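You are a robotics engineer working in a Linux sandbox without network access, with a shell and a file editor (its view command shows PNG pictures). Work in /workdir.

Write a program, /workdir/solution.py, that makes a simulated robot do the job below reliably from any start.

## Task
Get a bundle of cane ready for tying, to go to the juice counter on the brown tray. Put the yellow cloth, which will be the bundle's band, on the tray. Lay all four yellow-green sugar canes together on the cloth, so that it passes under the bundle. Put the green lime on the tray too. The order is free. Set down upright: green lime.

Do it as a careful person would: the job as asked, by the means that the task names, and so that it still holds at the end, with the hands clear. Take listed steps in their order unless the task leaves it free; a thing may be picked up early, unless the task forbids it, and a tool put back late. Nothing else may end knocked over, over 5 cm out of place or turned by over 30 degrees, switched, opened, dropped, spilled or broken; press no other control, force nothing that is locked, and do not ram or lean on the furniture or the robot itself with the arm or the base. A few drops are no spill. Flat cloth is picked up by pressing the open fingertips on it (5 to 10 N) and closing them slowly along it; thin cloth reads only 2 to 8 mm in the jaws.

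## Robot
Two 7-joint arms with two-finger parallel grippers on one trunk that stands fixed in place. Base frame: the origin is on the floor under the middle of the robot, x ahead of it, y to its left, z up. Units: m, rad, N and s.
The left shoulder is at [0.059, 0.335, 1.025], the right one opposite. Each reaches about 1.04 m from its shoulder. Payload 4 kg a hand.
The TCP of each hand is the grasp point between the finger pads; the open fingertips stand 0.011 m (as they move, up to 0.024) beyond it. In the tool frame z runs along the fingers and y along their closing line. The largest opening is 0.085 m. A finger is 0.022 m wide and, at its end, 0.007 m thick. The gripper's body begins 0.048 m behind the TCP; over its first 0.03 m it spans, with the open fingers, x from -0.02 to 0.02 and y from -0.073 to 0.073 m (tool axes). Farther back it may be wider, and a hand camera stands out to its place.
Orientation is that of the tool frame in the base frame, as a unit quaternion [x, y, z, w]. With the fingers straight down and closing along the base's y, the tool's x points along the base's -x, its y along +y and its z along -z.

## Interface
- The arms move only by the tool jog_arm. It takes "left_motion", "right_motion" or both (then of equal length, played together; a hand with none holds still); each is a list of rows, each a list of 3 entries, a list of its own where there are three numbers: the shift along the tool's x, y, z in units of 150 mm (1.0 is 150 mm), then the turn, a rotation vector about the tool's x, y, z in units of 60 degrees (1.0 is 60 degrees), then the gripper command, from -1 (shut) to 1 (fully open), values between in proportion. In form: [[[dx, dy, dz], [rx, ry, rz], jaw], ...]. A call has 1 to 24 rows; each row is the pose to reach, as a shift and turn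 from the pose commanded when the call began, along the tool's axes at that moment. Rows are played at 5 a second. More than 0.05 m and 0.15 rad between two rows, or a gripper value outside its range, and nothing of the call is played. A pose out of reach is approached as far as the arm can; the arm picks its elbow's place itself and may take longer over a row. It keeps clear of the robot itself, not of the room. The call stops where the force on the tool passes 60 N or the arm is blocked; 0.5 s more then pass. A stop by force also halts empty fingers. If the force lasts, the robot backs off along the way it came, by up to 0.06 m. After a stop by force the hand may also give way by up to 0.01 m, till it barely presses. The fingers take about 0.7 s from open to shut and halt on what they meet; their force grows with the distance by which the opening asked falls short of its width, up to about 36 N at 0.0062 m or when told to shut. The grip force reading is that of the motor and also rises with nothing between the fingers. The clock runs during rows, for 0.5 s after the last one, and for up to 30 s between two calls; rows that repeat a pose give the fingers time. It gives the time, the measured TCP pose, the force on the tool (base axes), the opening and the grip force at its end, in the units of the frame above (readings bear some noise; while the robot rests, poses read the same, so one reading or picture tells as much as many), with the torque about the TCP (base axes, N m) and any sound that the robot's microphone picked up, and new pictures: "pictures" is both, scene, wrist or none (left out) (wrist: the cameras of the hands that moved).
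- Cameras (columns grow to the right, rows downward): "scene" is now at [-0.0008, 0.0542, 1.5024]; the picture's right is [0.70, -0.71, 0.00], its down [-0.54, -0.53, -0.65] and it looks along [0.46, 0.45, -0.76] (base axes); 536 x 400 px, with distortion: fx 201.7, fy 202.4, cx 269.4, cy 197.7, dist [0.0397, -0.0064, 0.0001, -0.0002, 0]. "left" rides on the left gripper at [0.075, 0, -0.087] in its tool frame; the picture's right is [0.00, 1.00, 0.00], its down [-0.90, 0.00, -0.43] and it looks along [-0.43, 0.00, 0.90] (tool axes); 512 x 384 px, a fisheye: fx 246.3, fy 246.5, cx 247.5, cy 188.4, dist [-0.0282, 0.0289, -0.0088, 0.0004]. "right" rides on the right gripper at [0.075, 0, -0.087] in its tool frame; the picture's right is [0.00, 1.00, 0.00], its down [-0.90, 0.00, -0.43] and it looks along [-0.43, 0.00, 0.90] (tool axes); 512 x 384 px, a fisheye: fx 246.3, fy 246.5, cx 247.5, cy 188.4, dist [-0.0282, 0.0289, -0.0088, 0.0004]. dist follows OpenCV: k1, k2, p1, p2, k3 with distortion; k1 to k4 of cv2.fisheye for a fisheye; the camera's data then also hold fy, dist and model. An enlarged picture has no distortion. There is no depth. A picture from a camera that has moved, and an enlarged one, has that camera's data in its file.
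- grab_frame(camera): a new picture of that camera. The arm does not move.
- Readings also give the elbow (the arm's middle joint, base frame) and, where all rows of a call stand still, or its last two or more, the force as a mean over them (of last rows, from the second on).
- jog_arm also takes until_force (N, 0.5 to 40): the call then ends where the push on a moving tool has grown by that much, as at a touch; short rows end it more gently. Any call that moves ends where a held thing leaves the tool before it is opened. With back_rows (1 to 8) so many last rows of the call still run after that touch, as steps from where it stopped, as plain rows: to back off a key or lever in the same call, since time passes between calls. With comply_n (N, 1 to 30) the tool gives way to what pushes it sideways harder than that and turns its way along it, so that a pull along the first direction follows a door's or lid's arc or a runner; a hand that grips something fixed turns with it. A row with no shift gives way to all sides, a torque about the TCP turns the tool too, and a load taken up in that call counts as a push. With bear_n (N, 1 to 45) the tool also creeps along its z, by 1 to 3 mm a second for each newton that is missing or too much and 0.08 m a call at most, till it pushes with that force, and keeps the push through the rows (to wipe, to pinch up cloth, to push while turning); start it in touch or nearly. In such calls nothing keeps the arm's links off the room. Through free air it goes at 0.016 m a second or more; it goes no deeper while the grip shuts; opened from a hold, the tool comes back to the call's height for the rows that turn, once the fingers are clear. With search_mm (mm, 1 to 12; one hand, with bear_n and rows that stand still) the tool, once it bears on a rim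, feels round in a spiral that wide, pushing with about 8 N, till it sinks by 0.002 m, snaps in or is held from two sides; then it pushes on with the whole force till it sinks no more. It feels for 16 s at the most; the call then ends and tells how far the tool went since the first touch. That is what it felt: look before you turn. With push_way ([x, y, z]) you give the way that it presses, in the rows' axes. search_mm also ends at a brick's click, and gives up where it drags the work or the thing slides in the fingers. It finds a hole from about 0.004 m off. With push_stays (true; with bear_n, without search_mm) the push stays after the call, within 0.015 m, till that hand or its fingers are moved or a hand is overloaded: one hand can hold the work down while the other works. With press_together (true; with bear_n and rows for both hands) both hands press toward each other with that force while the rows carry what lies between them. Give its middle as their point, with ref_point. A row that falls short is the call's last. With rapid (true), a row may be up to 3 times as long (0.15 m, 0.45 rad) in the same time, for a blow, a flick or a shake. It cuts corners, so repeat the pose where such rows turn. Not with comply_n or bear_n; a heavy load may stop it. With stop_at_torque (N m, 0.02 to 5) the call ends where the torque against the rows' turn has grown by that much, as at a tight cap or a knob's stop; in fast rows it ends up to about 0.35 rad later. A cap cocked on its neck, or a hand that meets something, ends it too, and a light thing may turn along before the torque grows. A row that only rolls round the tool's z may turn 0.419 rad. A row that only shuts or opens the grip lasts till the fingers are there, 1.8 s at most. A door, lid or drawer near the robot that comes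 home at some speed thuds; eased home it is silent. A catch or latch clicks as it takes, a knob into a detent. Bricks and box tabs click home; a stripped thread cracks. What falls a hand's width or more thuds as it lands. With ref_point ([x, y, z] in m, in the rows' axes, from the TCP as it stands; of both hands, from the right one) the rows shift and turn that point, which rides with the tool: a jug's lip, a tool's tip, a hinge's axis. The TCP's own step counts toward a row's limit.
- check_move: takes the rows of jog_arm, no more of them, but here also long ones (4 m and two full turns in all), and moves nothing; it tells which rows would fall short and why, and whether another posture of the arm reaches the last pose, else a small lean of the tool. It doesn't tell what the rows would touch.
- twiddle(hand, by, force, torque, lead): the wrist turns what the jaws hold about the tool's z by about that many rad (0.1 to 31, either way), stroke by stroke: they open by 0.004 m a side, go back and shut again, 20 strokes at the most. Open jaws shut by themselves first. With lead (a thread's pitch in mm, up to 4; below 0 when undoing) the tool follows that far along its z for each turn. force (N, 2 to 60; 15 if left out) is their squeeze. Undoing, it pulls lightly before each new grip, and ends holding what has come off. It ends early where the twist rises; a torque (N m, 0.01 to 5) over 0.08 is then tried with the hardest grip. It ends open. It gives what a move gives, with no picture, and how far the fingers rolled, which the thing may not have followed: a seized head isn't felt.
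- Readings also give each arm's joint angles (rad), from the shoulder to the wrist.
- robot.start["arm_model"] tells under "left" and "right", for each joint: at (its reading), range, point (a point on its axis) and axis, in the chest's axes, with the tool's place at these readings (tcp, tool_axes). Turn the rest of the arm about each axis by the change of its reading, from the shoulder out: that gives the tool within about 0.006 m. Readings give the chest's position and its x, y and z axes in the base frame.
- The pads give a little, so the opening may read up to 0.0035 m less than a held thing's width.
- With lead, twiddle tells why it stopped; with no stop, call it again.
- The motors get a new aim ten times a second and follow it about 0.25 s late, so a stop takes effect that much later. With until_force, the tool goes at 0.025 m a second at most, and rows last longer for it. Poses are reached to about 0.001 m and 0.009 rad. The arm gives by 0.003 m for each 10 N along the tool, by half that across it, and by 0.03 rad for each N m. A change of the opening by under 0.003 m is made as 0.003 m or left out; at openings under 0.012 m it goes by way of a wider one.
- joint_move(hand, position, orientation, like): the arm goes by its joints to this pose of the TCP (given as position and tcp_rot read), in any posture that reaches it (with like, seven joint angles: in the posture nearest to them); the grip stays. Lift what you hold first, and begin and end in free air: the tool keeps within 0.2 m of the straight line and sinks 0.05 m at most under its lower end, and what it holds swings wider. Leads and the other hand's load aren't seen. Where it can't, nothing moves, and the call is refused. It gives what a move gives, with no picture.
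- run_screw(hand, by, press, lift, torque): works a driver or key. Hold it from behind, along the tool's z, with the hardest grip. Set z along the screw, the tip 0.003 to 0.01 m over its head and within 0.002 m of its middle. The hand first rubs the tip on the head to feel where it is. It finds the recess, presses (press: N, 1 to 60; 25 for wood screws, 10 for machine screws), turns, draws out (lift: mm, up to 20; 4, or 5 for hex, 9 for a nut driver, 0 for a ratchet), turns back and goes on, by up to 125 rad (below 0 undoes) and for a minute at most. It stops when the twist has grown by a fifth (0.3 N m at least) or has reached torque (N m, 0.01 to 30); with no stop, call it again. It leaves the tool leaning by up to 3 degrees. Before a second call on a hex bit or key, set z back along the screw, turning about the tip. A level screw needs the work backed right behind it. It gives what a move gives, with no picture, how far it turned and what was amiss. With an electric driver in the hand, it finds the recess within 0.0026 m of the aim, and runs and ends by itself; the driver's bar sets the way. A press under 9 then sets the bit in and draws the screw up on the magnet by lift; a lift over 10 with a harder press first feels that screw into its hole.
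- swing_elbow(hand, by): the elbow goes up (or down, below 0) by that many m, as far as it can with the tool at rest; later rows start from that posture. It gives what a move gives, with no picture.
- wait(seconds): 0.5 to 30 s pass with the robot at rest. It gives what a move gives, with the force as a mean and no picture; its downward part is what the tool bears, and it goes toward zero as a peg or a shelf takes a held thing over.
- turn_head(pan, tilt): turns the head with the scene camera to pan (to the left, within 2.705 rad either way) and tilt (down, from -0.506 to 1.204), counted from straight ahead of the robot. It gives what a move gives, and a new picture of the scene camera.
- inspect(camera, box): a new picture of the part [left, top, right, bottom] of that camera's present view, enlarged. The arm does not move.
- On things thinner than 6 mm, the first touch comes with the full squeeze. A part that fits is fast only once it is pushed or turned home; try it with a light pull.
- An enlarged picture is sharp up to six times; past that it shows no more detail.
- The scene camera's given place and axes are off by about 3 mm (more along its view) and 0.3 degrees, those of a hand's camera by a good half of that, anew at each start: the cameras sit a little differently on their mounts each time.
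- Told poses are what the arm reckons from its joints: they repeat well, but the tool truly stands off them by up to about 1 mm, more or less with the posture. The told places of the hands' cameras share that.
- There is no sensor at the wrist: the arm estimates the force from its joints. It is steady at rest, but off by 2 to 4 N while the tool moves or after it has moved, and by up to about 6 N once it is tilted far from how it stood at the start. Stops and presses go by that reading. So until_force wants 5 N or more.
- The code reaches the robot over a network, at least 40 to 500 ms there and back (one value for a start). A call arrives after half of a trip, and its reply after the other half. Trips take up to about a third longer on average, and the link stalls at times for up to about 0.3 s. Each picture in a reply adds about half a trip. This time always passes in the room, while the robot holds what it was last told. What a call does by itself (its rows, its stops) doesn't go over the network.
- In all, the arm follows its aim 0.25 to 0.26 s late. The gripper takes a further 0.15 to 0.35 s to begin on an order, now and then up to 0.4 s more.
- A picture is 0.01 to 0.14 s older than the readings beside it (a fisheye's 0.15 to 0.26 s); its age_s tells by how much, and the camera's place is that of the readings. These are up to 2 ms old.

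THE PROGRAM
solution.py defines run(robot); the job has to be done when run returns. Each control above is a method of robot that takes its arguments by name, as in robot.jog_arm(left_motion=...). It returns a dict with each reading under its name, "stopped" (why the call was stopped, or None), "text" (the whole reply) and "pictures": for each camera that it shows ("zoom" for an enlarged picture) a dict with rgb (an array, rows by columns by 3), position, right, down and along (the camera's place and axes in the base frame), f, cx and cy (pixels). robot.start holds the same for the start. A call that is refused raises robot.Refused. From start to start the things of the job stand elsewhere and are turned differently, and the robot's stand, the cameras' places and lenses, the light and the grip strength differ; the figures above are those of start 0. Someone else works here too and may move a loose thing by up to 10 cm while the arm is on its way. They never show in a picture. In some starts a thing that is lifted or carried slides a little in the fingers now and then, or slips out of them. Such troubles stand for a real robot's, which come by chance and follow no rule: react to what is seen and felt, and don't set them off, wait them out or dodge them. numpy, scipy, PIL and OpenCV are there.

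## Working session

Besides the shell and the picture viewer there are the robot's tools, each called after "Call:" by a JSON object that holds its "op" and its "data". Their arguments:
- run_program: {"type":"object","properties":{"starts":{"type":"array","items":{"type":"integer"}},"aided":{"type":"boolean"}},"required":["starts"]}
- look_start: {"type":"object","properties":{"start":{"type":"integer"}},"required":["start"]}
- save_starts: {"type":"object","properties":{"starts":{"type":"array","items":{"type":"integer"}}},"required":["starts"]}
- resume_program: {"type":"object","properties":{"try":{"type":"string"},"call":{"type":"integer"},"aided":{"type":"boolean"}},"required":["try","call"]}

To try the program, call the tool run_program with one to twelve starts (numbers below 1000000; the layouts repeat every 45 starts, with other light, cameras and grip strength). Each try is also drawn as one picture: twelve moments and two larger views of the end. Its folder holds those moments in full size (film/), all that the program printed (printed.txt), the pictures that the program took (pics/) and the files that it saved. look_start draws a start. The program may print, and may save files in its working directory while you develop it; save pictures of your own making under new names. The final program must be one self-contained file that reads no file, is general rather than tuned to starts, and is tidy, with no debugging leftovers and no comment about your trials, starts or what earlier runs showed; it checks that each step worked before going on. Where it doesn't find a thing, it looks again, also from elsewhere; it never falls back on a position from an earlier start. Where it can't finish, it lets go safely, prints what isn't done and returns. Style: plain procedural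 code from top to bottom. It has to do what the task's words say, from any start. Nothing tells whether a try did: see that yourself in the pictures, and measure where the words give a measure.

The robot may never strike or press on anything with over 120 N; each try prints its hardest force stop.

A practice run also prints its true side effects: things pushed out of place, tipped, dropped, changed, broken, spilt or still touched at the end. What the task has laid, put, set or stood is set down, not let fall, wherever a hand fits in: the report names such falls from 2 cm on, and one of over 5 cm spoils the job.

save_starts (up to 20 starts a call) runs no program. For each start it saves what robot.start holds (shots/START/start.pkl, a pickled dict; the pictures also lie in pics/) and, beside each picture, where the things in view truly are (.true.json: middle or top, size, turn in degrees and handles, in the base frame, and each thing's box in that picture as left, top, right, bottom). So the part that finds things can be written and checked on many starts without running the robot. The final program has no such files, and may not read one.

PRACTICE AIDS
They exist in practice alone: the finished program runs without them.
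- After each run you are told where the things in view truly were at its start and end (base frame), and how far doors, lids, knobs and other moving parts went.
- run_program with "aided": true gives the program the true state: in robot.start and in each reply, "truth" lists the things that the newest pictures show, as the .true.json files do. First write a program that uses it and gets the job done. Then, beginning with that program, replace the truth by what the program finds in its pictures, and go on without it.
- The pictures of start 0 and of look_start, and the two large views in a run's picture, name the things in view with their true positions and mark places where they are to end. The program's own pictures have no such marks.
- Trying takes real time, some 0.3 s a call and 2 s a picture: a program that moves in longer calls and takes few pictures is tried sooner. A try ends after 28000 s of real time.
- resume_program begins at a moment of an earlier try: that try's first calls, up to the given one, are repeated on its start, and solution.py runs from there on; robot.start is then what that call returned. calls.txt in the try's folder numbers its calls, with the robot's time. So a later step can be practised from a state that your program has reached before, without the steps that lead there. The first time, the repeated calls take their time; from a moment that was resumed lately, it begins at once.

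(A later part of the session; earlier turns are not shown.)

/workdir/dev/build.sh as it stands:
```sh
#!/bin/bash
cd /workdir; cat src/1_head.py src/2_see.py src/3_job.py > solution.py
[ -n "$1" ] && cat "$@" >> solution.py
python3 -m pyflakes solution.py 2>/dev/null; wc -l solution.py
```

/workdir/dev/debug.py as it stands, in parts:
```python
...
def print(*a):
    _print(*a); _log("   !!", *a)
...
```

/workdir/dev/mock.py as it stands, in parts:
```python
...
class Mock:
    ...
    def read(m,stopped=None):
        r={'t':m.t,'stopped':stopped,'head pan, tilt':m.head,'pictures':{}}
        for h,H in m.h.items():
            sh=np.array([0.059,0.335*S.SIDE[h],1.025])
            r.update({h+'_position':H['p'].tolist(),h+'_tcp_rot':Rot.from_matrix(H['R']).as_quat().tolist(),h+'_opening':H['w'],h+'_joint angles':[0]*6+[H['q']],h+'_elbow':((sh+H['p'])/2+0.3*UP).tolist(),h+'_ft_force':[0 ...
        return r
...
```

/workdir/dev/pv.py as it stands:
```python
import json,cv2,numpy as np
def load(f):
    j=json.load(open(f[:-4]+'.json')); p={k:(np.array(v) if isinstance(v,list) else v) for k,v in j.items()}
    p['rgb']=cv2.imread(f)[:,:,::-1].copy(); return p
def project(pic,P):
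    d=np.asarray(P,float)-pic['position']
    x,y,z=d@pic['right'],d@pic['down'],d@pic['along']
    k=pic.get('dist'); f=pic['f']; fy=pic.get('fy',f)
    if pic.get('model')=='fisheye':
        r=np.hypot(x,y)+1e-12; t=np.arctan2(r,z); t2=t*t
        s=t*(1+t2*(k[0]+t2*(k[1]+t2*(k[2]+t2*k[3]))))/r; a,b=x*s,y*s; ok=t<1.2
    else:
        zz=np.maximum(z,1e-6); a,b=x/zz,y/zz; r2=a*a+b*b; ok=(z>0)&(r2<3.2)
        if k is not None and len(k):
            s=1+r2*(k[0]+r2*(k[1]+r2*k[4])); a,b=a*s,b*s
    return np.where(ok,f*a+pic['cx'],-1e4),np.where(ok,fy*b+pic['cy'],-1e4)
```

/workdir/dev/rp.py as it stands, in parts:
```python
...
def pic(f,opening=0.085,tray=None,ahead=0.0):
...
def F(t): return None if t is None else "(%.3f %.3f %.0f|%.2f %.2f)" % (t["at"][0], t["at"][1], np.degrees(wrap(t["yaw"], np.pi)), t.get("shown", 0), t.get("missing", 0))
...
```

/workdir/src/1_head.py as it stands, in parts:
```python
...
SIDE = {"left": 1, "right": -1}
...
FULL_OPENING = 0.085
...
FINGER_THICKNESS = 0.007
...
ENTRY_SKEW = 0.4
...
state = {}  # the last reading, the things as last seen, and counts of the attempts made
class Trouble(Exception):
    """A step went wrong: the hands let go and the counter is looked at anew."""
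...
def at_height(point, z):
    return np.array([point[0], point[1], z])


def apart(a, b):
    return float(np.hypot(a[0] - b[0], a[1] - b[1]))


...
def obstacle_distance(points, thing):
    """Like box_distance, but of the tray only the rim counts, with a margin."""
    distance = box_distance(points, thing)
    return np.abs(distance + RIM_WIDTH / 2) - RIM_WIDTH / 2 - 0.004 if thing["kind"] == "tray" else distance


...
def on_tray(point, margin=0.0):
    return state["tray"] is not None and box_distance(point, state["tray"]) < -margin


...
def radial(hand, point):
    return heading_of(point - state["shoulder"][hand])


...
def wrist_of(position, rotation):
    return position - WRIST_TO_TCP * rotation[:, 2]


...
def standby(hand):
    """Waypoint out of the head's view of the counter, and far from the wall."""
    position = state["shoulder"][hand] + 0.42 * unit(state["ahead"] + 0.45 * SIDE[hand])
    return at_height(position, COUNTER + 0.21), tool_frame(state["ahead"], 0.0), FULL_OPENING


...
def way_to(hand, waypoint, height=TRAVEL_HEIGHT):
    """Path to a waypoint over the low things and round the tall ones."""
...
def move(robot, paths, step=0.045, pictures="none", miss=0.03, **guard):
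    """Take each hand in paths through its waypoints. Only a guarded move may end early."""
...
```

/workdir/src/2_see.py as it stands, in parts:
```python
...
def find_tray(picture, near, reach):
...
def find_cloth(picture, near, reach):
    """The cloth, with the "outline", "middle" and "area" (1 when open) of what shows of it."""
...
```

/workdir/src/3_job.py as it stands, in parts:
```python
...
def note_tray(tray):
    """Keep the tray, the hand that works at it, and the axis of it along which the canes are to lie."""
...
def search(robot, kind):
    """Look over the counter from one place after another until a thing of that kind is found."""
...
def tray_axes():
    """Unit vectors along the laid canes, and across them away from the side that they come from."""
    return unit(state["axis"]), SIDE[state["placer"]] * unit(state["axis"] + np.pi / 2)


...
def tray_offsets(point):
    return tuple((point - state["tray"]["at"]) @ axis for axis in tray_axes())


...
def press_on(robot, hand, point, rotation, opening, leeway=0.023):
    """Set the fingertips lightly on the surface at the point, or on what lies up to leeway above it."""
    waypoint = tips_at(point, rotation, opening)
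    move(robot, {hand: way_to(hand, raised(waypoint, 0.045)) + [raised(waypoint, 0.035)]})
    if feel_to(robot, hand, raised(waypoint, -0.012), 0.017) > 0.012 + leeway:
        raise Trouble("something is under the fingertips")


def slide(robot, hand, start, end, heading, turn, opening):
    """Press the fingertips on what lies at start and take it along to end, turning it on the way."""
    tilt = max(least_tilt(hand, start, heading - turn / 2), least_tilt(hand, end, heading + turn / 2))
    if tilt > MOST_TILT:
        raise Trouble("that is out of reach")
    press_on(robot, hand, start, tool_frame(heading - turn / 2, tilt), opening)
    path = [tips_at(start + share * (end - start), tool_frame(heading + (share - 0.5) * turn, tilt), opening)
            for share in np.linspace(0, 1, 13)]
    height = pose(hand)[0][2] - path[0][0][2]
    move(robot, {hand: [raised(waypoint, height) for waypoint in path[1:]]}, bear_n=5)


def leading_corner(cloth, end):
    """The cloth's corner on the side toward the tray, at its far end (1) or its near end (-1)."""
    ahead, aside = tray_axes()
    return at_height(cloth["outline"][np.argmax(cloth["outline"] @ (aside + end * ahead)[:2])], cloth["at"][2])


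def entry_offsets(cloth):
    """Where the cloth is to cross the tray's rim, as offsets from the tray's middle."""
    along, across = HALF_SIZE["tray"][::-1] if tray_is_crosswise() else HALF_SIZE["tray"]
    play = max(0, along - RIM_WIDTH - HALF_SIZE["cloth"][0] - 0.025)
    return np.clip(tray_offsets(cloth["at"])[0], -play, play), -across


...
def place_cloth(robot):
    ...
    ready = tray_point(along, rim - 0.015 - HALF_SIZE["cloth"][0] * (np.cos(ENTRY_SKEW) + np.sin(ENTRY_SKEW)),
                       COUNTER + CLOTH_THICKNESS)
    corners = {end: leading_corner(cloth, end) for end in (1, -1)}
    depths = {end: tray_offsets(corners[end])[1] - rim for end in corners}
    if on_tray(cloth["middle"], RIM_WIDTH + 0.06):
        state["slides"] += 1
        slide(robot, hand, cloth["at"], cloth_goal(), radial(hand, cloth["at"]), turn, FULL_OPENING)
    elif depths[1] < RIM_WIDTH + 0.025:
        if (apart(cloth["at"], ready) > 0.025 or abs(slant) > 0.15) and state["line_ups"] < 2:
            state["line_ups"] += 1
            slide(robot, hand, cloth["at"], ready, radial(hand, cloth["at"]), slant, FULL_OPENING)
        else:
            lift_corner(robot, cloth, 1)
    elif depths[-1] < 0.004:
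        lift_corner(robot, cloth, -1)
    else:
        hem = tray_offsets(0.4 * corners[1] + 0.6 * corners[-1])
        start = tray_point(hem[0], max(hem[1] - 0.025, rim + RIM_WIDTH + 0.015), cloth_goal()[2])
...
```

View /workdir/runs/026_start36/film.png

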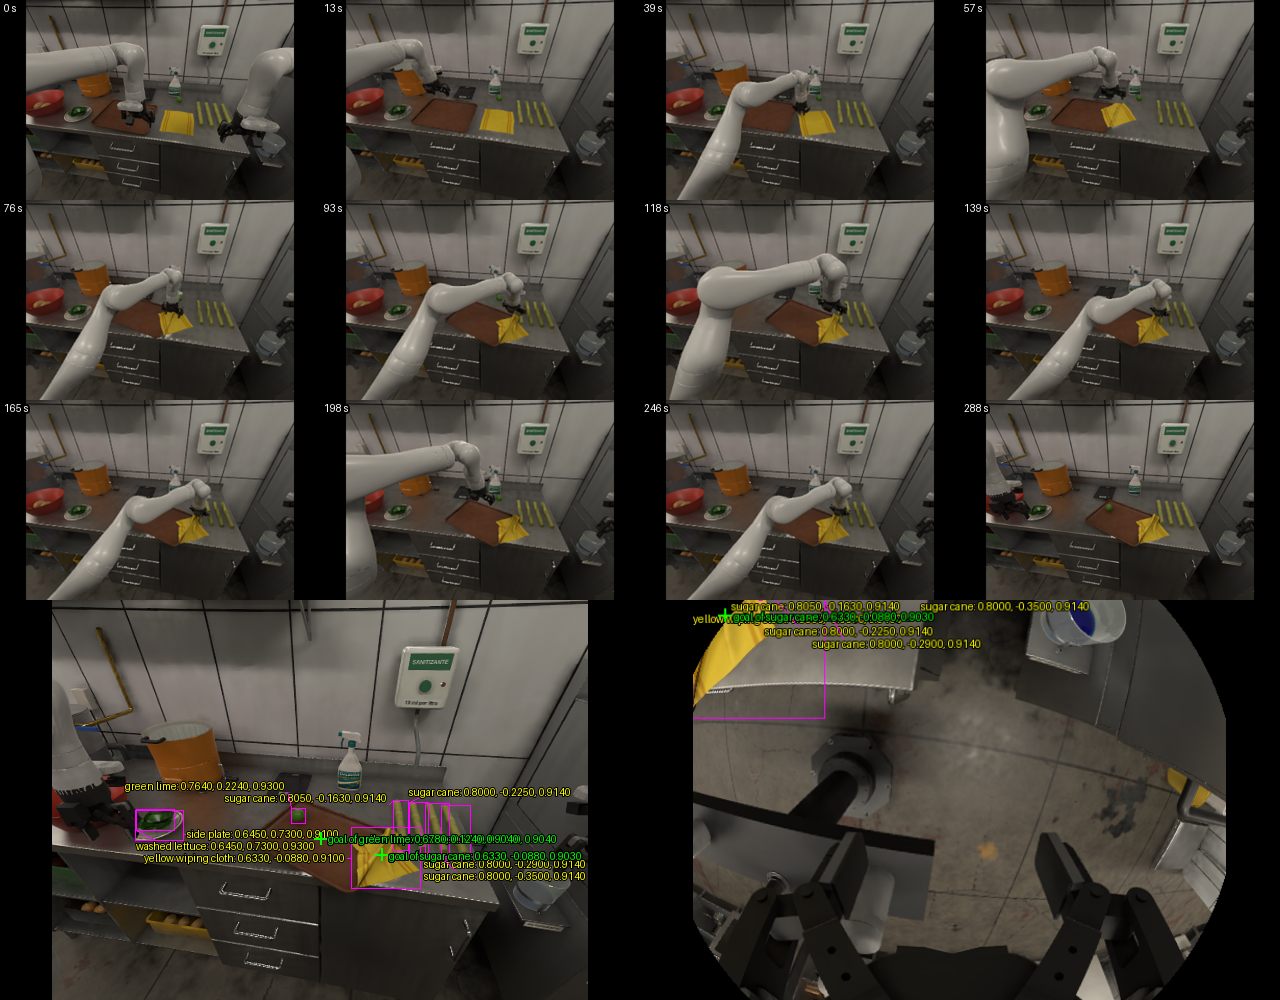

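```bash
cd /workdir; cat dev/mont.py; ls runs/026_start36/pics/*.png | xargs -n1 basename | tr '\n' ' '; echo; head -50 runs/026_start36/calls.txt | tr '\n' ';'
```

```text
import sys,cv2,numpy as np
def mont(files,out,cols=3,scale=1.0,label=True):
    ims=[]
    for f in files:
        im=cv2.imread(f) if isinstance(f,str) else f
        if scale!=1: im=cv2.resize(im,None,fx=scale,fy=scale,interpolation=cv2.INTER_AREA if scale<1 else cv2.INTER_CUBIC)
        if label and isinstance(f,str): cv2.putText(im,f[-34:],(3,12),0,0.4,(255,0,255),1)
        ims.append(im)
    h=max(i.shape[0] for i in ims);w=max(i.shape[1] for i in ims)
    rows=(len(ims)+cols-1)//cols
    M=np.zeros((rows*h,cols*w,3),np.uint8)
    for k,i in enumerate(ims):
        M[k//cols*h:k//cols*h+i.shape[0],k%cols*w:k%cols*w+i.shape[1]]=i
    cv2.imwrite(out,M)
if __name__=='__main__':
    mont(sys.argv[4:],sys.argv[1],int(sys.argv[2]),float(sys.argv[3]))
000_left.png 000_right.png 000_scene.png 004_scene.png 005_left.png 007_left.png 013_left.png 014_left.png 016_left.png 025_left.png 026_left.png 032_left.png 033_left.png 035_left.png 041_left.png 042_left.png 044_left.png 045_left.png 051_left.png 052_left.png 054_left.png 059_left.png 060_left.png 062_left.png 067_left.png 068_left.png 070_left.png 075_left.png 076_left.png 077_left.png 082_left.png 084_left.png 085_left.png 090_left.png 091_left.png 092_left.png 097_left.png 098_left.png 100_left.png 104_left.png 106_left.png 107_left.png 112_left.png 113_left.png 114_left.png 119_left.png 120_left.png 121_left.png 126_left.png 127_left.png 128_left.png 133_left.png 134_left.png 135_left.png 146_left.png 
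1 5.7 s jog_arm;2 7.0 s jog_arm;3 8.3 s turn_head;4 13.3 s jog_arm;5 16.4 s jog_arm;6 19.2 s jog_arm;7 21.8 s jog_arm;8 25.0 s jog_arm;9 28.5 s jog_arm;10 31.7 s jog_arm;11 34.1 s jog_arm;12 36.0 s jog_arm;13 38.6 s jog_arm;14 45.3 s jog_arm;15 49.6 s jog_arm;16 51.2 s jog_arm;17 54.0 s jog_arm;18 56.8 s jog_arm;19 59.2 s jog_arm;20 61.7 s jog_arm;21 64.9 s jog_arm;22 68.3 s jog_arm;23 70.5 s jog_arm;24 73.4 s jog_arm;25 75.8 s jog_arm;26 78.3 s jog_arm;27 81.4 s jog_arm;28 85.0 s jog_arm;29 87.3 s jog_arm;30 90.3 s jog_arm;31 92.7 s jog_arm;32 95.0 s jog_arm;33 96.8 s jog_arm;34 98.3 s jog_arm;35 101.5 s jog_arm;36 104.4 s jog_arm;37 106.8 s jog_arm;38 109.0 s jog_arm;39 110.6 s jog_arm;40 112.0 s jog_arm;41 115.0 s jog_arm;42 117.7 s jog_arm;43 120.2 s jog_arm;44 122.4 s jog_arm;45 124.0 s jog_arm;46 125.6 s jog_arm;47 128.6 s jog_arm;48 131.5 s jog_arm;49 133.8 s jog_arm;50 136.2 s jog_arm;
```

```bash
cd /workdir; P=runs/026_start36/pics; python3 dev/mont.py /tmp/m.png 3 1.0 $P/014_left.png $P/016_left.png $P/025_left.png $P/026_left.png $P/032_left.png $P/033_left.png; cat > /tmp/t.py <<'E'
exec(open('/workdir/dev/rp.py').read())
tray={'kind':'tray','at':np.array([0.699,0.378,0.916]),'yaw':0}
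for n in ('014','016','025','026','032','033','035'):
    P=pic(f'runs/026_start36/pics/{n}_left.png',tray=tray)
    state.update(shoulder={"left": np.array([0.059, 0.335, 1.025]), "right": np.array([0.059, -0.335, 1.025])},placer=None if n=='014' else 'left')
    if n in ('025','032') or n=='014':
        t=find_tray(P,tray['at'],0.15)
        if t: note_tray(t); tray=t
        else: note_tray(tray)
    c=find_cloth(P,np.array([0.69,0.12,0.9]),0.15)
    rim=entry_offsets(c)[1]
    print(n,F(tray),F(c),round(c['area'],2),{e:(np.round(leading_corner(c,e)[:2],3),round(tray_offsets(leading_corner(c,e))[1]-rim,3)) for e in (1,-1)})
E
python3 /tmp/t.py
```

```text
014 (0.701 0.375 86|0.82 0.00) (0.674 0.011 18|0.98 0.02) 0.99 {1: (array([0.742, 0.144]), np.float64(-0.022)), -1: (array([0.537, 0.079]), np.float64(-0.101))}
016 (0.701 0.375 86|0.82 0.00) (0.673 0.010 18|0.79 0.01) 0.81 {1: (array([0.74 , 0.144]), np.float64(-0.022)), -1: (array([0.563, 0.089]), np.float64(-0.089))}
025 (0.702 0.377 86|0.78 0.00) (0.735 0.149 32|0.96 0.04) 0.97 {1: (array([0.771, 0.281]), np.float64(0.116)), -1: (array([0.602, 0.193]), np.float64(0.016))}
026 (0.702 0.377 86|0.78 0.00) (0.734 0.153 31|0.96 0.04) 0.99 {1: (array([0.838, 0.209]), np.float64(0.047)), -1: (array([0.571, 0.188]), np.float64(0.009))}
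032 (0.708 0.250 75|0.82 0.00) (0.692 0.036 31|0.80 0.20) 0.81 {1: (array([0.828, 0.006]), np.float64(0.001)), -1: (array([0.555, 0.073]), np.float64(-0.003))}
033 (0.708 0.250 75|0.82 0.00) (0.690 0.038 30|0.80 0.19) 0.81 {1: (array([0.831, 0.006]), np.float64(0.002)), -1: (array([0.568, 0.084]), np.float64(0.011))}
035 (0.708 0.250 75|0.82 0.00) (0.688 0.039 30|0.83 0.17) 0.83 {1: (array([0.828, 0.011]), np.float64(0.006)), -1: (array([0.547, 0.084]), np.float64(0.005))}
```

View /tmp/m.png

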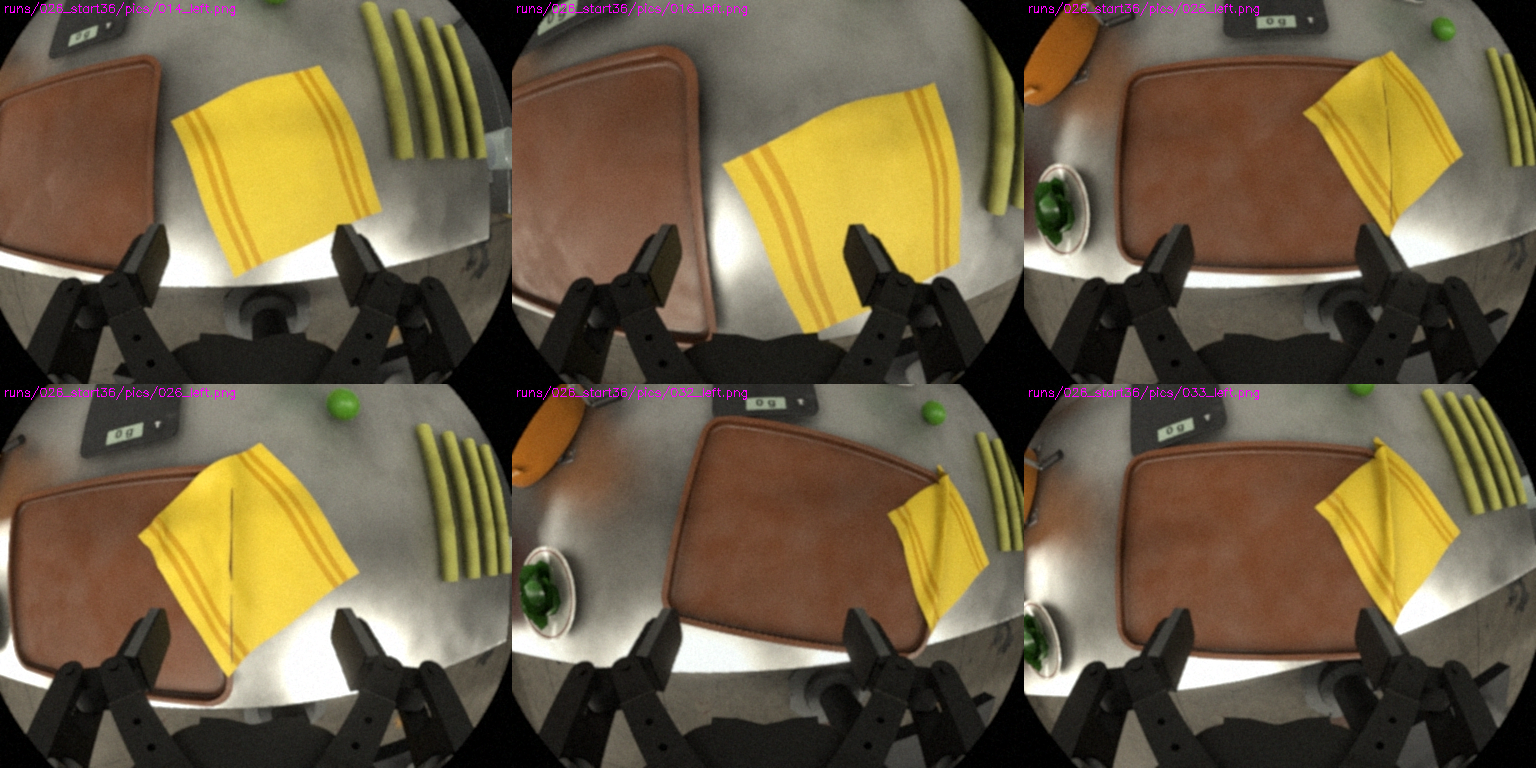

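View /workdir/runs/026_start38/film.png

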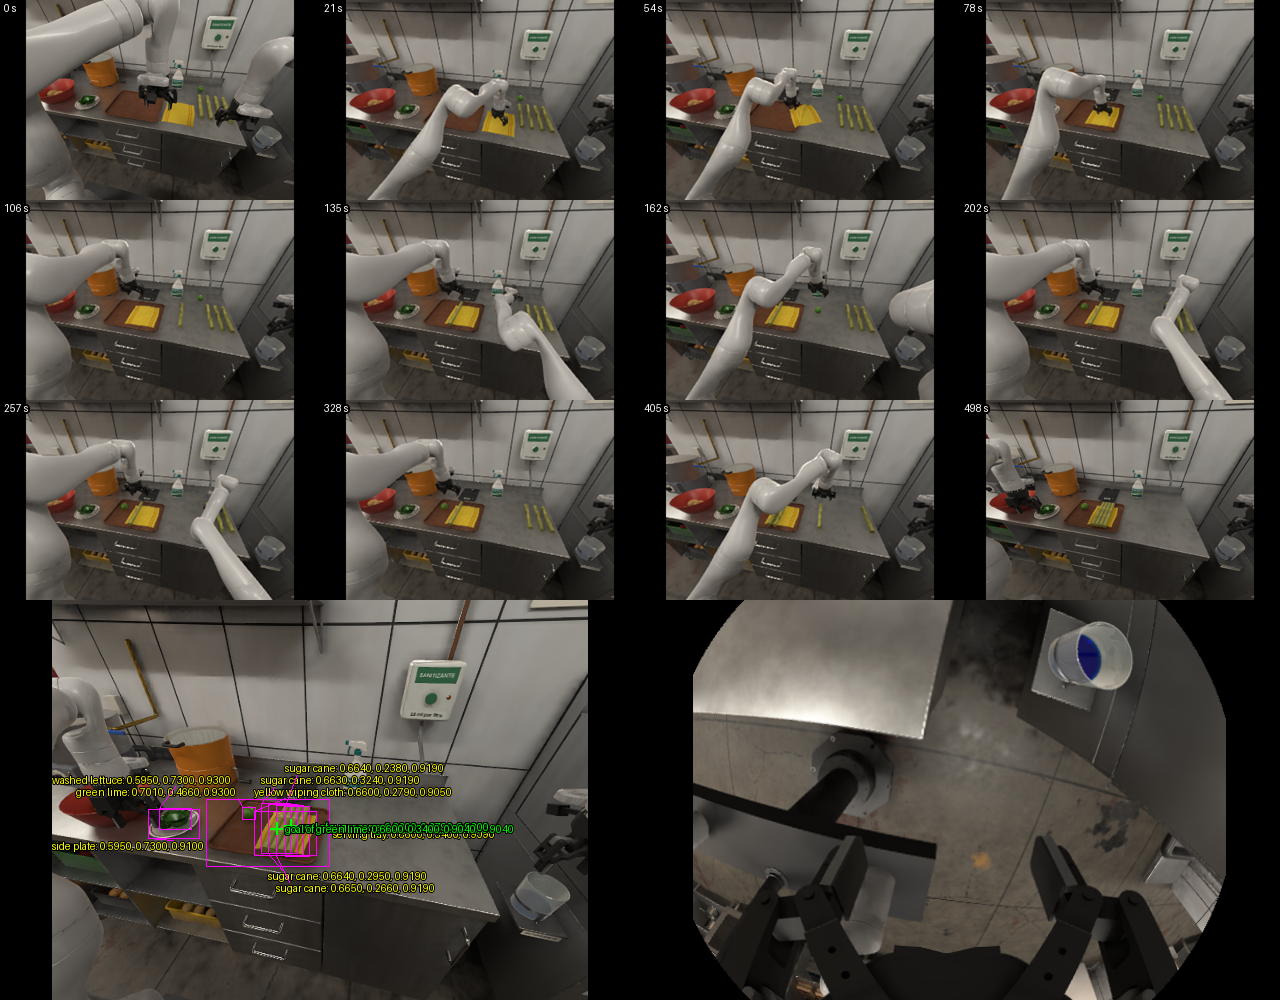

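```bash
cd /workdir; ls runs/026_start38; cat runs/026_start38/calls.txt | sed 's/ s jog_arm//' | tr '\n' ';' | fold -w 200; echo; grep -c 'keeps its posture' runs/0{17,18,19,20,21,22,23}_*/printed.txt | grep -v ':0'
```

```text
calls.txt
film
film.png
pics
printed.txt
solution.py
1 5.5;2 6.8;3 8.0 s turn_head;4 12.6;5 15.8;6 18.6;7 21.1;8 24.2;9 27.5;10 30.6;11 32.9;12 34.7;13 37.2;14 48.7;15 53.0;16 54.2;17 56.9;18 59.6;19 61.8;20 64.4;21 67.4;22 69.9;23 72.6;24 75.3;25 78.4;
26 81.0;27 84.8;28 87.3;29 89.1;30 92.6;31 94.0;32 97.1;33 100.2;34 101.8;35 105.9;36 109.7;37 112.2;38 114.0;39 117.3;40 118.8;41 122.9;42 125.9;43 127.6;44 130.1;45 134.9;46 137.2;47 138.6;48 141.9;
49 143.9;50 148.6;51 151.7;52 153.2;53 157.5;54 158.9;55 162.1;56 164.2;57 165.6;58 168.9;59 171.0;60 175.7;61 178.7;62 179.9;63 181.2;64 184.0;65 187.4;66 189.8;67 191.5;68 195.0;69 196.5;70 199.5;71
 202.0;72 204.2;73 205.5;74 209.0;75 210.7;76 214.1;77 216.5;78 218.3;79 220.7;80 222.8;81 224.3;82 227.2;83 229.7;84 231.7;85 233.5;86 236.9;87 238.8;88 242.2;89 244.5;90 246.2;91 248.2;92 250.5;93 2
51.8;94 254.9;95 257.4;96 258.8;97 260.1;98 263.5;99 265.2;100 268.5;101 270.8;102 272.5;103 276.0;104 277.4;105 279.9;106 282.5;107 284.4;108 285.6;109 289.1;110 290.8;111 294.2;112 296.5;113 298.2;1
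14 301.4;115 302.9;116 305.5;117 307.9;118 309.8;119 311.1;120 314.5;121 328.0 s joint_move;122 329.7;123 333.1;124 335.4;125 337.1;126 340.6;127 342.1;128 345.3;129 348.2;130 349.5;131 353.6;132 356.
9;133 359.2;134 360.9;135 364.3;136 366.3;137 370.2;138 372.9;139 374.9;140 377.4;141 380.6;142 382.8;143 384.4;144 387.9;145 389.4;146 393.0;147 396.2;148 397.6;149 401.7;150 405.2;151 407.3;152 408.
8;153 412.4;154 413.9;155 417.4;156 420.2;157 421.8;158 424.2;159 427.6;160 429.8;161 431.3;162 434.8;163 436.3;164 440.4;165 441.7;166 444.2;167 446.1;168 450.1;169 453.7;170 456.0;171 457.6;172 461.
2;173 463.1;174 466.4;175 469.4;176 470.7;177 473.1;178 476.3;179 478.8;180 481.1;181 482.3;182 484.9;183 487.6;184 490.0;185 491.3;186 493.8;187 497.7;
runs/020_start67/printed.txt:2
```

```bash
cd /workdir; cat > dev/e8.py <<'E'

def _init(robot):
    start = robot.start
    shoulders = {"left": np.array([0.059, 0.335, 1.025]), "right": np.array([0.059, -0.335, 1.025])}
    state.update(reading=start, shoulder=shoulders, ahead=0.0, cast={}, jaw=dict.fromkeys(SIDE, FULL_OPENING), fixtures=[], bottle=None, tray=None)
def _q(tag, h="right"):
    r = state["reading"]; print(tag, r["t"], np.round(r[h + "_position"], 3), np.round(r[h + "_joint angles"], 2), np.round(r[h + "_elbow"], 2), r.get("stopped"))
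def _jm(robot, h, wp, like, tag):
    try:
        state["reading"] = robot.joint_move(hand=h, position=wp[0].tolist(), like=like, orientation=Rotation.from_matrix(wp[1]).as_quat().tolist()); _q(tag); return True
    except robot.Refused as e:
        print(tag, "refused", e); return False
def run(robot):
    _init(robot); _q("start"); h = "right"
    move(robot, {h: way_to(h, standby(h))}, miss=np.inf); _q("standby")
    wp = standby(h); like = [-SIDE[h] * radial(h, wrist_of(*wp[:2])), 0.5, 0, 1.4, 0, 1.0, 0]
    print(like)
    if _jm(robot, h, wp, like, "plain"): return
    for i in range(4):
        state["reading"] = robot.swing_elbow(hand=h, by=0.3); _q("swing")
        print(state["reading"]["text"][:200])
        if _jm(robot, h, wp, like, "plain"): return
E
sh dev/build.sh dev/e8.py; python3 - <<'E'
import pickle
S=pickle.load(open('/workdir/shots/3/start.pkl','rb'))
for h in ('left','right'):
    m=S['arm_model'][h]; print(h,{k:m[k] for k in m})
E
grep -E 'untwist|keeps' runs/020_start67/log.txt | cut -c1-170
```

```text
1288 solution.py
left {'at': [0.05847, 0.2693, -0.52185, 1.29556, 0.13334, 1.61024, 2.58274], 'range': [[-3.05433, 3.05433], [-2.19911, 2.19911], [-3.05433, 3.05433], [0.03491, 2.53073], [-3.05433, 3.05433], [-2.04204, 2.04204], [-3.05433, 3.05433]], 'point': [[0.06, 0.33, -0.1284], [0.0603, 0.3354, 0.0], [0.1166, 0.3385, 0.2028], [0.1691, 0.3298, 0.4064], [0.3422, 0.214, 0.4156], [0.4318, 0.1577, 0.4198], [0.4318, 0.1575, 0.2524]], 'axis': [[0.0, 0.0, -1.0], [0.0585, 0.9983, 0.0], [0.2656, -0.0156, 0.9639], [0.5304, 0.8373, -0.1327], [0.8469, -0.5302, 0.04], [0.5306, 0.8476, 0.0002], [0.0005, -0.0001, -1.0]], 'slides': [False, False, False, False, False, False, False], 'tcp': [0.4319, 0.1575, 0.1103], 'tool_axes': [[-1.0, 0.0006, -0.0005], [0.0006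, 1.0, -0.0001], [0.0005, -0.0001, -1.0]]}
right {'at': [0.54751, 0.03735, 0.01885, 1.31039, -0.00087, 1.79385, 2.61171], 'range': [[-3.05433, 3.05433], [-2.19911, 2.19911], [-3.05433, 3.05433], [0.03491, 2.53073], [-3.05433, 3.05433], [-2.04204, 2.04204], [-3.05433, 3.05433]], 'point': [[0.06, -0.33, -0.1284], [0.0628, -0.3346, 0.0], [0.0728, -0.3359, 0.2102], [0.0763, -0.3263, 0.4205], [0.2486, -0.2183, 0.4665], [0.3377, -0.166, 0.49], [0.3376, -0.1659, 0.3225]], 'axis': [[0.0, 0.0, 1.0], [-0.5206, 0.8538, 0.0], [-0.0319, -0.0195, -0.9993], [-0.5044, 0.8635, -0.0007], [-0.842, -0.492, -0.2211], [-0.5045, 0.8634, 0.0001], [0.0001, 0.0, 1.0]], 'slides': [False, False, False, False, False, False, False], 'tcp': [0.3376, -0.1658, 0.1805], 'tool_axes': [[-1.0, 0.001, 0.0001], [0.001, 1.0, 0.0], [-0.0001, 0.0, -1.0]]}
44 119.9 untwist<run r p=[0.444, -0.496, 1.109] w=0.0853 F=[0.8, 1.6, -1.1] q=[0.5, 0.6, 1.6, 1.4, 2.5, -1.7, -2.1] 
   !! the right arm keeps its posture: it found no way there; nothing moved
55 144.7 untwist<run r p=[0.445, -0.497, 1.111] w=0.0853 F=[-0.5, 1.5, -1.5] q=[0.5, 0.6, 1.6, 1.4, 2.5, -1.7, -2.1] 
   !! the right arm keeps its posture: it found no way there; nothing moved
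65 169.7 untwist<run r p=[0.445, -0.497, 1.11] w=0.0853 F=[1.3, 0.5, -1.5] q=[0.5, 0.6, 1.6, 1.4, 2.5, -1.7, -2.1] 
66 180.4 untwist<run<run r p=[0.445, -0.497, 1.11] w=0.0853 F=[0.3, -0.9, -1.0] q=[-0.5, 0.3, -0.1, 1.4, 0.0, 1.5, 0.4] 
```

Call:
{"op": "resume_program", "data": {"try": "runs/026_start38", "call": 52, "aided": true}}

```text
start 38: the program ran to its end; ended at 175 s after 4 calls; force stops 0; side effects: none; picture: runs/027_start38/film.png
truly, at the start (base frame, m): yellow wiping cloth middle [0.647, -0.002, 0.901], its own corners [[0.536, 0.113, 0.901], [0.531, -0.105, 0.902], [0.751, -0.112, 0.901], [0.756, 0.106, 0.902]], 100% lying open; tray1 top [0.66, 0.34, 0.904], turned -180.0 degrees; sugar cane middle [0.75, -0.16, 0.914], turned -90.0 degrees; sugar cane middle [0.75, -0.225, 0.914], turned -90.0 degrees; sugar cane middle [0.75, -0.29, 0.914], turned -90.0 degrees; sugar cane middle [0.75, -0.35, 0.914], turned -90.0 degrees; green lime middle [0.972, -0.175, 0.926], turned -139.0 degrees
truly, at the end (base frame, m): yellow wiping cloth middle [0.66, 0.281, 0.905], its own corners [[0.544, 0.39, 0.905], [0.549, 0.172, 0.906], [0.769, 0.177, 0.905], [0.758, 0.392, 0.906]], 100% lying open; tray1 top [0.66, 0.34, 0.904], turned 180.0 degrees; sugar cane middle [0.662, 0.343, 0.919], turned -90.0 degrees; sugar cane middle [0.75, -0.225, 0.914], turned -90.0 degrees; sugar cane middle [0.75, -0.29, 0.914], turned -90.0 degrees; sugar cane middle [0.75, -0.35, 0.914], turned -90.0 degrees; green lime middle [0.75, 0.019, 0.926], turned -86.0 degrees; serving tray middle [0.66, 0.34, 0.909], turned 180.0 degrees; kitchen scale middle [0.955, 0.32, 0.909], turned -90.0 degrees; vegetable bench top drawer middle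 [0.666, 0.35, 0.717], slid to 0.0 (shut 0.0, open 0.432)
truly, parts that move: vegetable bench top drawer slides from 0 (shut) to 432 (open) mm: 0 at the start, 0 to 0 on the way, 0 at the end; spray bottle trigger turns from 0 (shut) to 20 (open) degrees: -0 at the start, -0 to -0 on the way, -0 at the end; salad spinner crank turns from 0 (shut) to 360 (open) degrees: 0 at the start, 0 to 0 on the way, 0 at the end; sanitiser dispenser button slides from 0 (shut) to 4 (open) mm: -0 at the start, -0 to -0 on the way, -0 at the end
start 153.2 [0.745 0.016 0.927] [ 1.14  1.21  1.26  1.75  0.59 -0.89 -1.44] [0.23 0.02 1.17] None
standby 157.7 [ 0.439 -0.518  1.11 ] [ 0.39  0.59  1.56  1.36  2.55 -1.74 -2.08] [ 0.29 -0.25  1.37] None
[-0.44999999999999996, 0.5, 0, 1.4, 0, 1.0, 0]
plain refused it found no way there; nothing moved
swing 160.5 [ 0.439 -0.518  1.111] [ 0.01  0.3   0.68  1.35  2.96 -1.56 -2.49] [ 0.19 -0.34  1.43] None
t: 160.5
left_position: [0.6084, 0.3054, 1.1297]
left_tcp_rot: [0.984, 0.0, 0.179, -0.002]
left_ft_force: [0.8, -0.6, -0.1]
left_torque: [0.19, 0.17, 0.25]
left_opening: 0.0852
left_grip_force: 0.1
le
plain 175.1 [ 0.437 -0.517  1.11 ] [-0.54  0.26 -0.1   1.35  0.03  1.53  0.44] [ 0.15 -0.39  1.43] None
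```

```bash
cd /workdir; python3 - <<'E'
p='src/1_head.py'; s=open(p).read()
old='''    try:
        state["reading"] = robot.joint_move('''
new='''    try:
        state["reading"] = robot.swing_elbow(hand=hand, by=0.3)
        state["reading"] = robot.joint_move('''
assert old in s; s=s.replace(old,new); open(p,'w').write(s)
p='src/3_job.py'; s=open(p).read()
old='''    """The cloth's corner on the side toward the tray, at its far end (1) or its near end (-1)."""
    ahead, aside = tray_axes()
    return at_height(cloth["outline"][np.argmax(cloth["outline"] @ (aside + end * ahead)[:2])], cloth["at"][2])
'''
new='''    """The far (1) or near (-1) corner of the hem toward the tray, with the cloth square to it or aslant."""
    ahead, aside = tray_axes()
    bearing = end * np.pi / 4 - ENTRY_SKEW
    outward = np.cos(bearing) * aside + np.sin(bearing) * ahead
    return at_height(cloth["outline"][np.argmax(cloth["outline"] @ outward[:2])], cloth["at"][2])
'''
assert old in s; s=s.replace(old,new)
old='''        raise Trouble("that is out of reach")
    press_on('''
new='''        raise Trouble("that is out of reach")
    opening = np.clip(2 * (obstacle_distance(start, state["tray"]) - FINGER_THICKNESS), 0, opening)  # off the rim
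    press_on('''
assert old in s; s=s.replace(old,new)
old='''        if (apart(cloth["at"], ready) > 0.025 or abs(slant) > 0.15) and state["line_ups"] < 2:
'''
new='''        lined_up = apart(cloth["at"], ready) < 0.025 and abs(slant) < 0.15
        if not lined_up and state["line_ups"] < 2 and not on_tray(cloth["at"], -0.03):
'''
assert old in s; s=s.replace(old,new); open(p,'w').write(s)
E
sh dev/build.sh dev/debug.py; cat > /tmp/t.py <<'E'
import re,glob
# slants and depths seen after the first lift
for f in sorted(glob.glob('runs/0[12][0-9]_*/log.txt')):
    L=open(f).read().split('\n'); out=[]
    for i,l in enumerate(L):
        if 'set_jaws<lift_corner' in l:
            d=[x.split()[-1] for x in L[i:i+12] if 'leading_corner' in x][:2]
            c=[re.search(r'\((.*?)\|',x).group(1).split()[2] for x in L[i:i+12] if 'found_again' in x and '(' in x][:1]
            out.append((c,d))
    if out: print(f[5:-8],out)
E
python3 /tmp/t.py | tail -42
```

```text
1323 solution.py
016_start50 [(['31'], [])]
016_start53 [(['76'], [])]
016_start55 [(['28'], [])]
016_start60 [(['31'], [])]
016_start71 [(['33'], [])]
016_start73 [(['33'], [])]
017_start51 [(['38'], [])]
017_start52 [(['33'], [])]
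017_start54 [(['22'], [])]
017_start56 [(['30'], [])]
017_start57 [(['31'], [])]
017_start59 [(['75'], [])]
017_start60 [(['32'], [])]
017_start71 [(['29'], [])]
020_start58 [(['30'], [])]
020_start61 [(['31'], [])]
020_start62 [(['30'], [])]
020_start63 [(['26'], [])]
020_start64 [(['30'], [])]
020_start66 [(['30'], [])]
020_start67 [(['31'], [])]
020_start68 [(['28'], [])]
020_start69 [(['33'], [])]
020_start70 [(['34'], [])]
020_start72 [(['32'], [])]
020_start74 [(['22'], [])]
021_start102 [(['28'], [])]
021_start108 [(['26'], [])]
021_start113 [(['22'], []), (['80'], [])]
021_start114 [(['21'], []), (['31'], [])]
021_start94 [(['24'], []), (['81'], [])]
021_start99 [(['19'], [])]
022_start113 [(['25'], ['0.032', '-0.052']), (['35'], ['0.127', '0.023'])]
022_start114 [(['21'], ['-0.013', '-0.090']), (['30'], ['0.120', '0.029'])]
022_start94 [(['24'], ['0.062', '-0.014']), (['89'], ['0.069', '0.051'])]
022_start99 [(['30'], ['0.121', '0.030'])]
023_start102 [(['28'], ['0.120', '0.032'])]
023_start103 [(['31'], ['0.120', '0.026'])]
023_start106 [(['29'], ['0.123', '0.030'])]
023_start108 [(['26'], ['0.119', '0.042'])]
023_start112 [(['32'], ['0.120', '0.029'])]
023_start94 [(['25'], ['0.067', '-0.012']), (['80'], ['0.072', '0.067'])]
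```

Call:
{"op": "resume_program", "data": {"try": "runs/026_start36", "call": 18, "aided": true}}

```text
start 36: the program ran to its end; ended at 346 s after 106 calls; force stops 0; side effects: none; picture: runs/028_start36/film.png
truly, at the start (base frame, m): yellow wiping cloth middle [0.697, -0.002, 0.901], its own corners [[0.586, 0.113, 0.901], [0.581, -0.105, 0.902], [0.801, -0.112, 0.901], [0.806, 0.106, 0.902]], 100% lying open; tray1 top [0.699, 0.378, 0.904], turned 176.0 degrees; sugar cane middle [0.8, -0.16, 0.914], turned -90.0 degrees; sugar cane middle [0.8, -0.225, 0.914], turned -90.0 degrees; sugar cane middle [0.8, -0.29, 0.914], turned -90.0 degrees; sugar cane middle [0.8, -0.35, 0.914], turned -90.0 degrees; green lime middle [0.938, -0.001, 0.926], turned -124.0 degrees; serving tray middle [0.699, 0.378, 0.909], turned 176.0 degrees
truly, at the end (base frame, m): yellow wiping cloth middle [0.695, 0.308, 0.905], its own corners [[0.586, 0.406, 0.905], [0.579, 0.223, 0.906], [0.799, 0.211, 0.905], [0.801, 0.396, 0.906]], 88% lying open; tray1 top [0.699, 0.378, 0.904], turned 176.0 degrees; sugar cane middle [0.698, 0.345, 0.919], turned -94.0 degrees; sugar cane middle [0.695, 0.316, 0.919], turned -94.0 degrees; sugar cane middle [0.697, 0.287, 0.919], turned -94.0 degrees; sugar cane middle [0.694, 0.258, 0.919], turned -94.0 degrees; green lime middle [0.75, 0.497, 0.93], turned -97.0 degrees; washed lettuce middle [0.645, 0.73, 0.93], turned -109.0 degrees; side plate middle [0.645, 0.73, 0.91], turned 27.0 degrees; serving tray middle [0.699, 0.378, 0.909], turned 176.0 degrees
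truly, parts that move: vegetable bench top drawer slides from 0 (shut) to 432 (open) mm: 0 at the start, 0 to 0 on the way, 0 at the end; spray bottle trigger turns from 0 (shut) to 20 (open) degrees: -0 at the start, -0 to -0 on the way, -0 at the end; salad spinner crank turns from 0 (shut) to 360 (open) degrees: 0 at the start, 0 to 0 on the way, 0 at the end; kitchen scale tare button slides from 0 (shut) to 2 (open) mm: -0 at the start, -0 to -0 on the way, -0 at the end; vegetable bench middle drawer slides from 0 (shut) to 432 (open) mm: 0 at the start, 0 to 0 on the way, 0 at the end; sanitiser dispenser button slides from 0 (shut) to 4 (open) mm: -0 at the start, -0 to -0 on the way, -0 at the end; salad spinner basket turns from 0 (shut) to 360 (open) degrees: 0 at the start, 0 to 0 on the way, 0 at the end; salad spinner lid turns from 0 (shut) to 85 (open) degrees: -0 at the start, -0 to -0 on the way, -0 at the end
done
```

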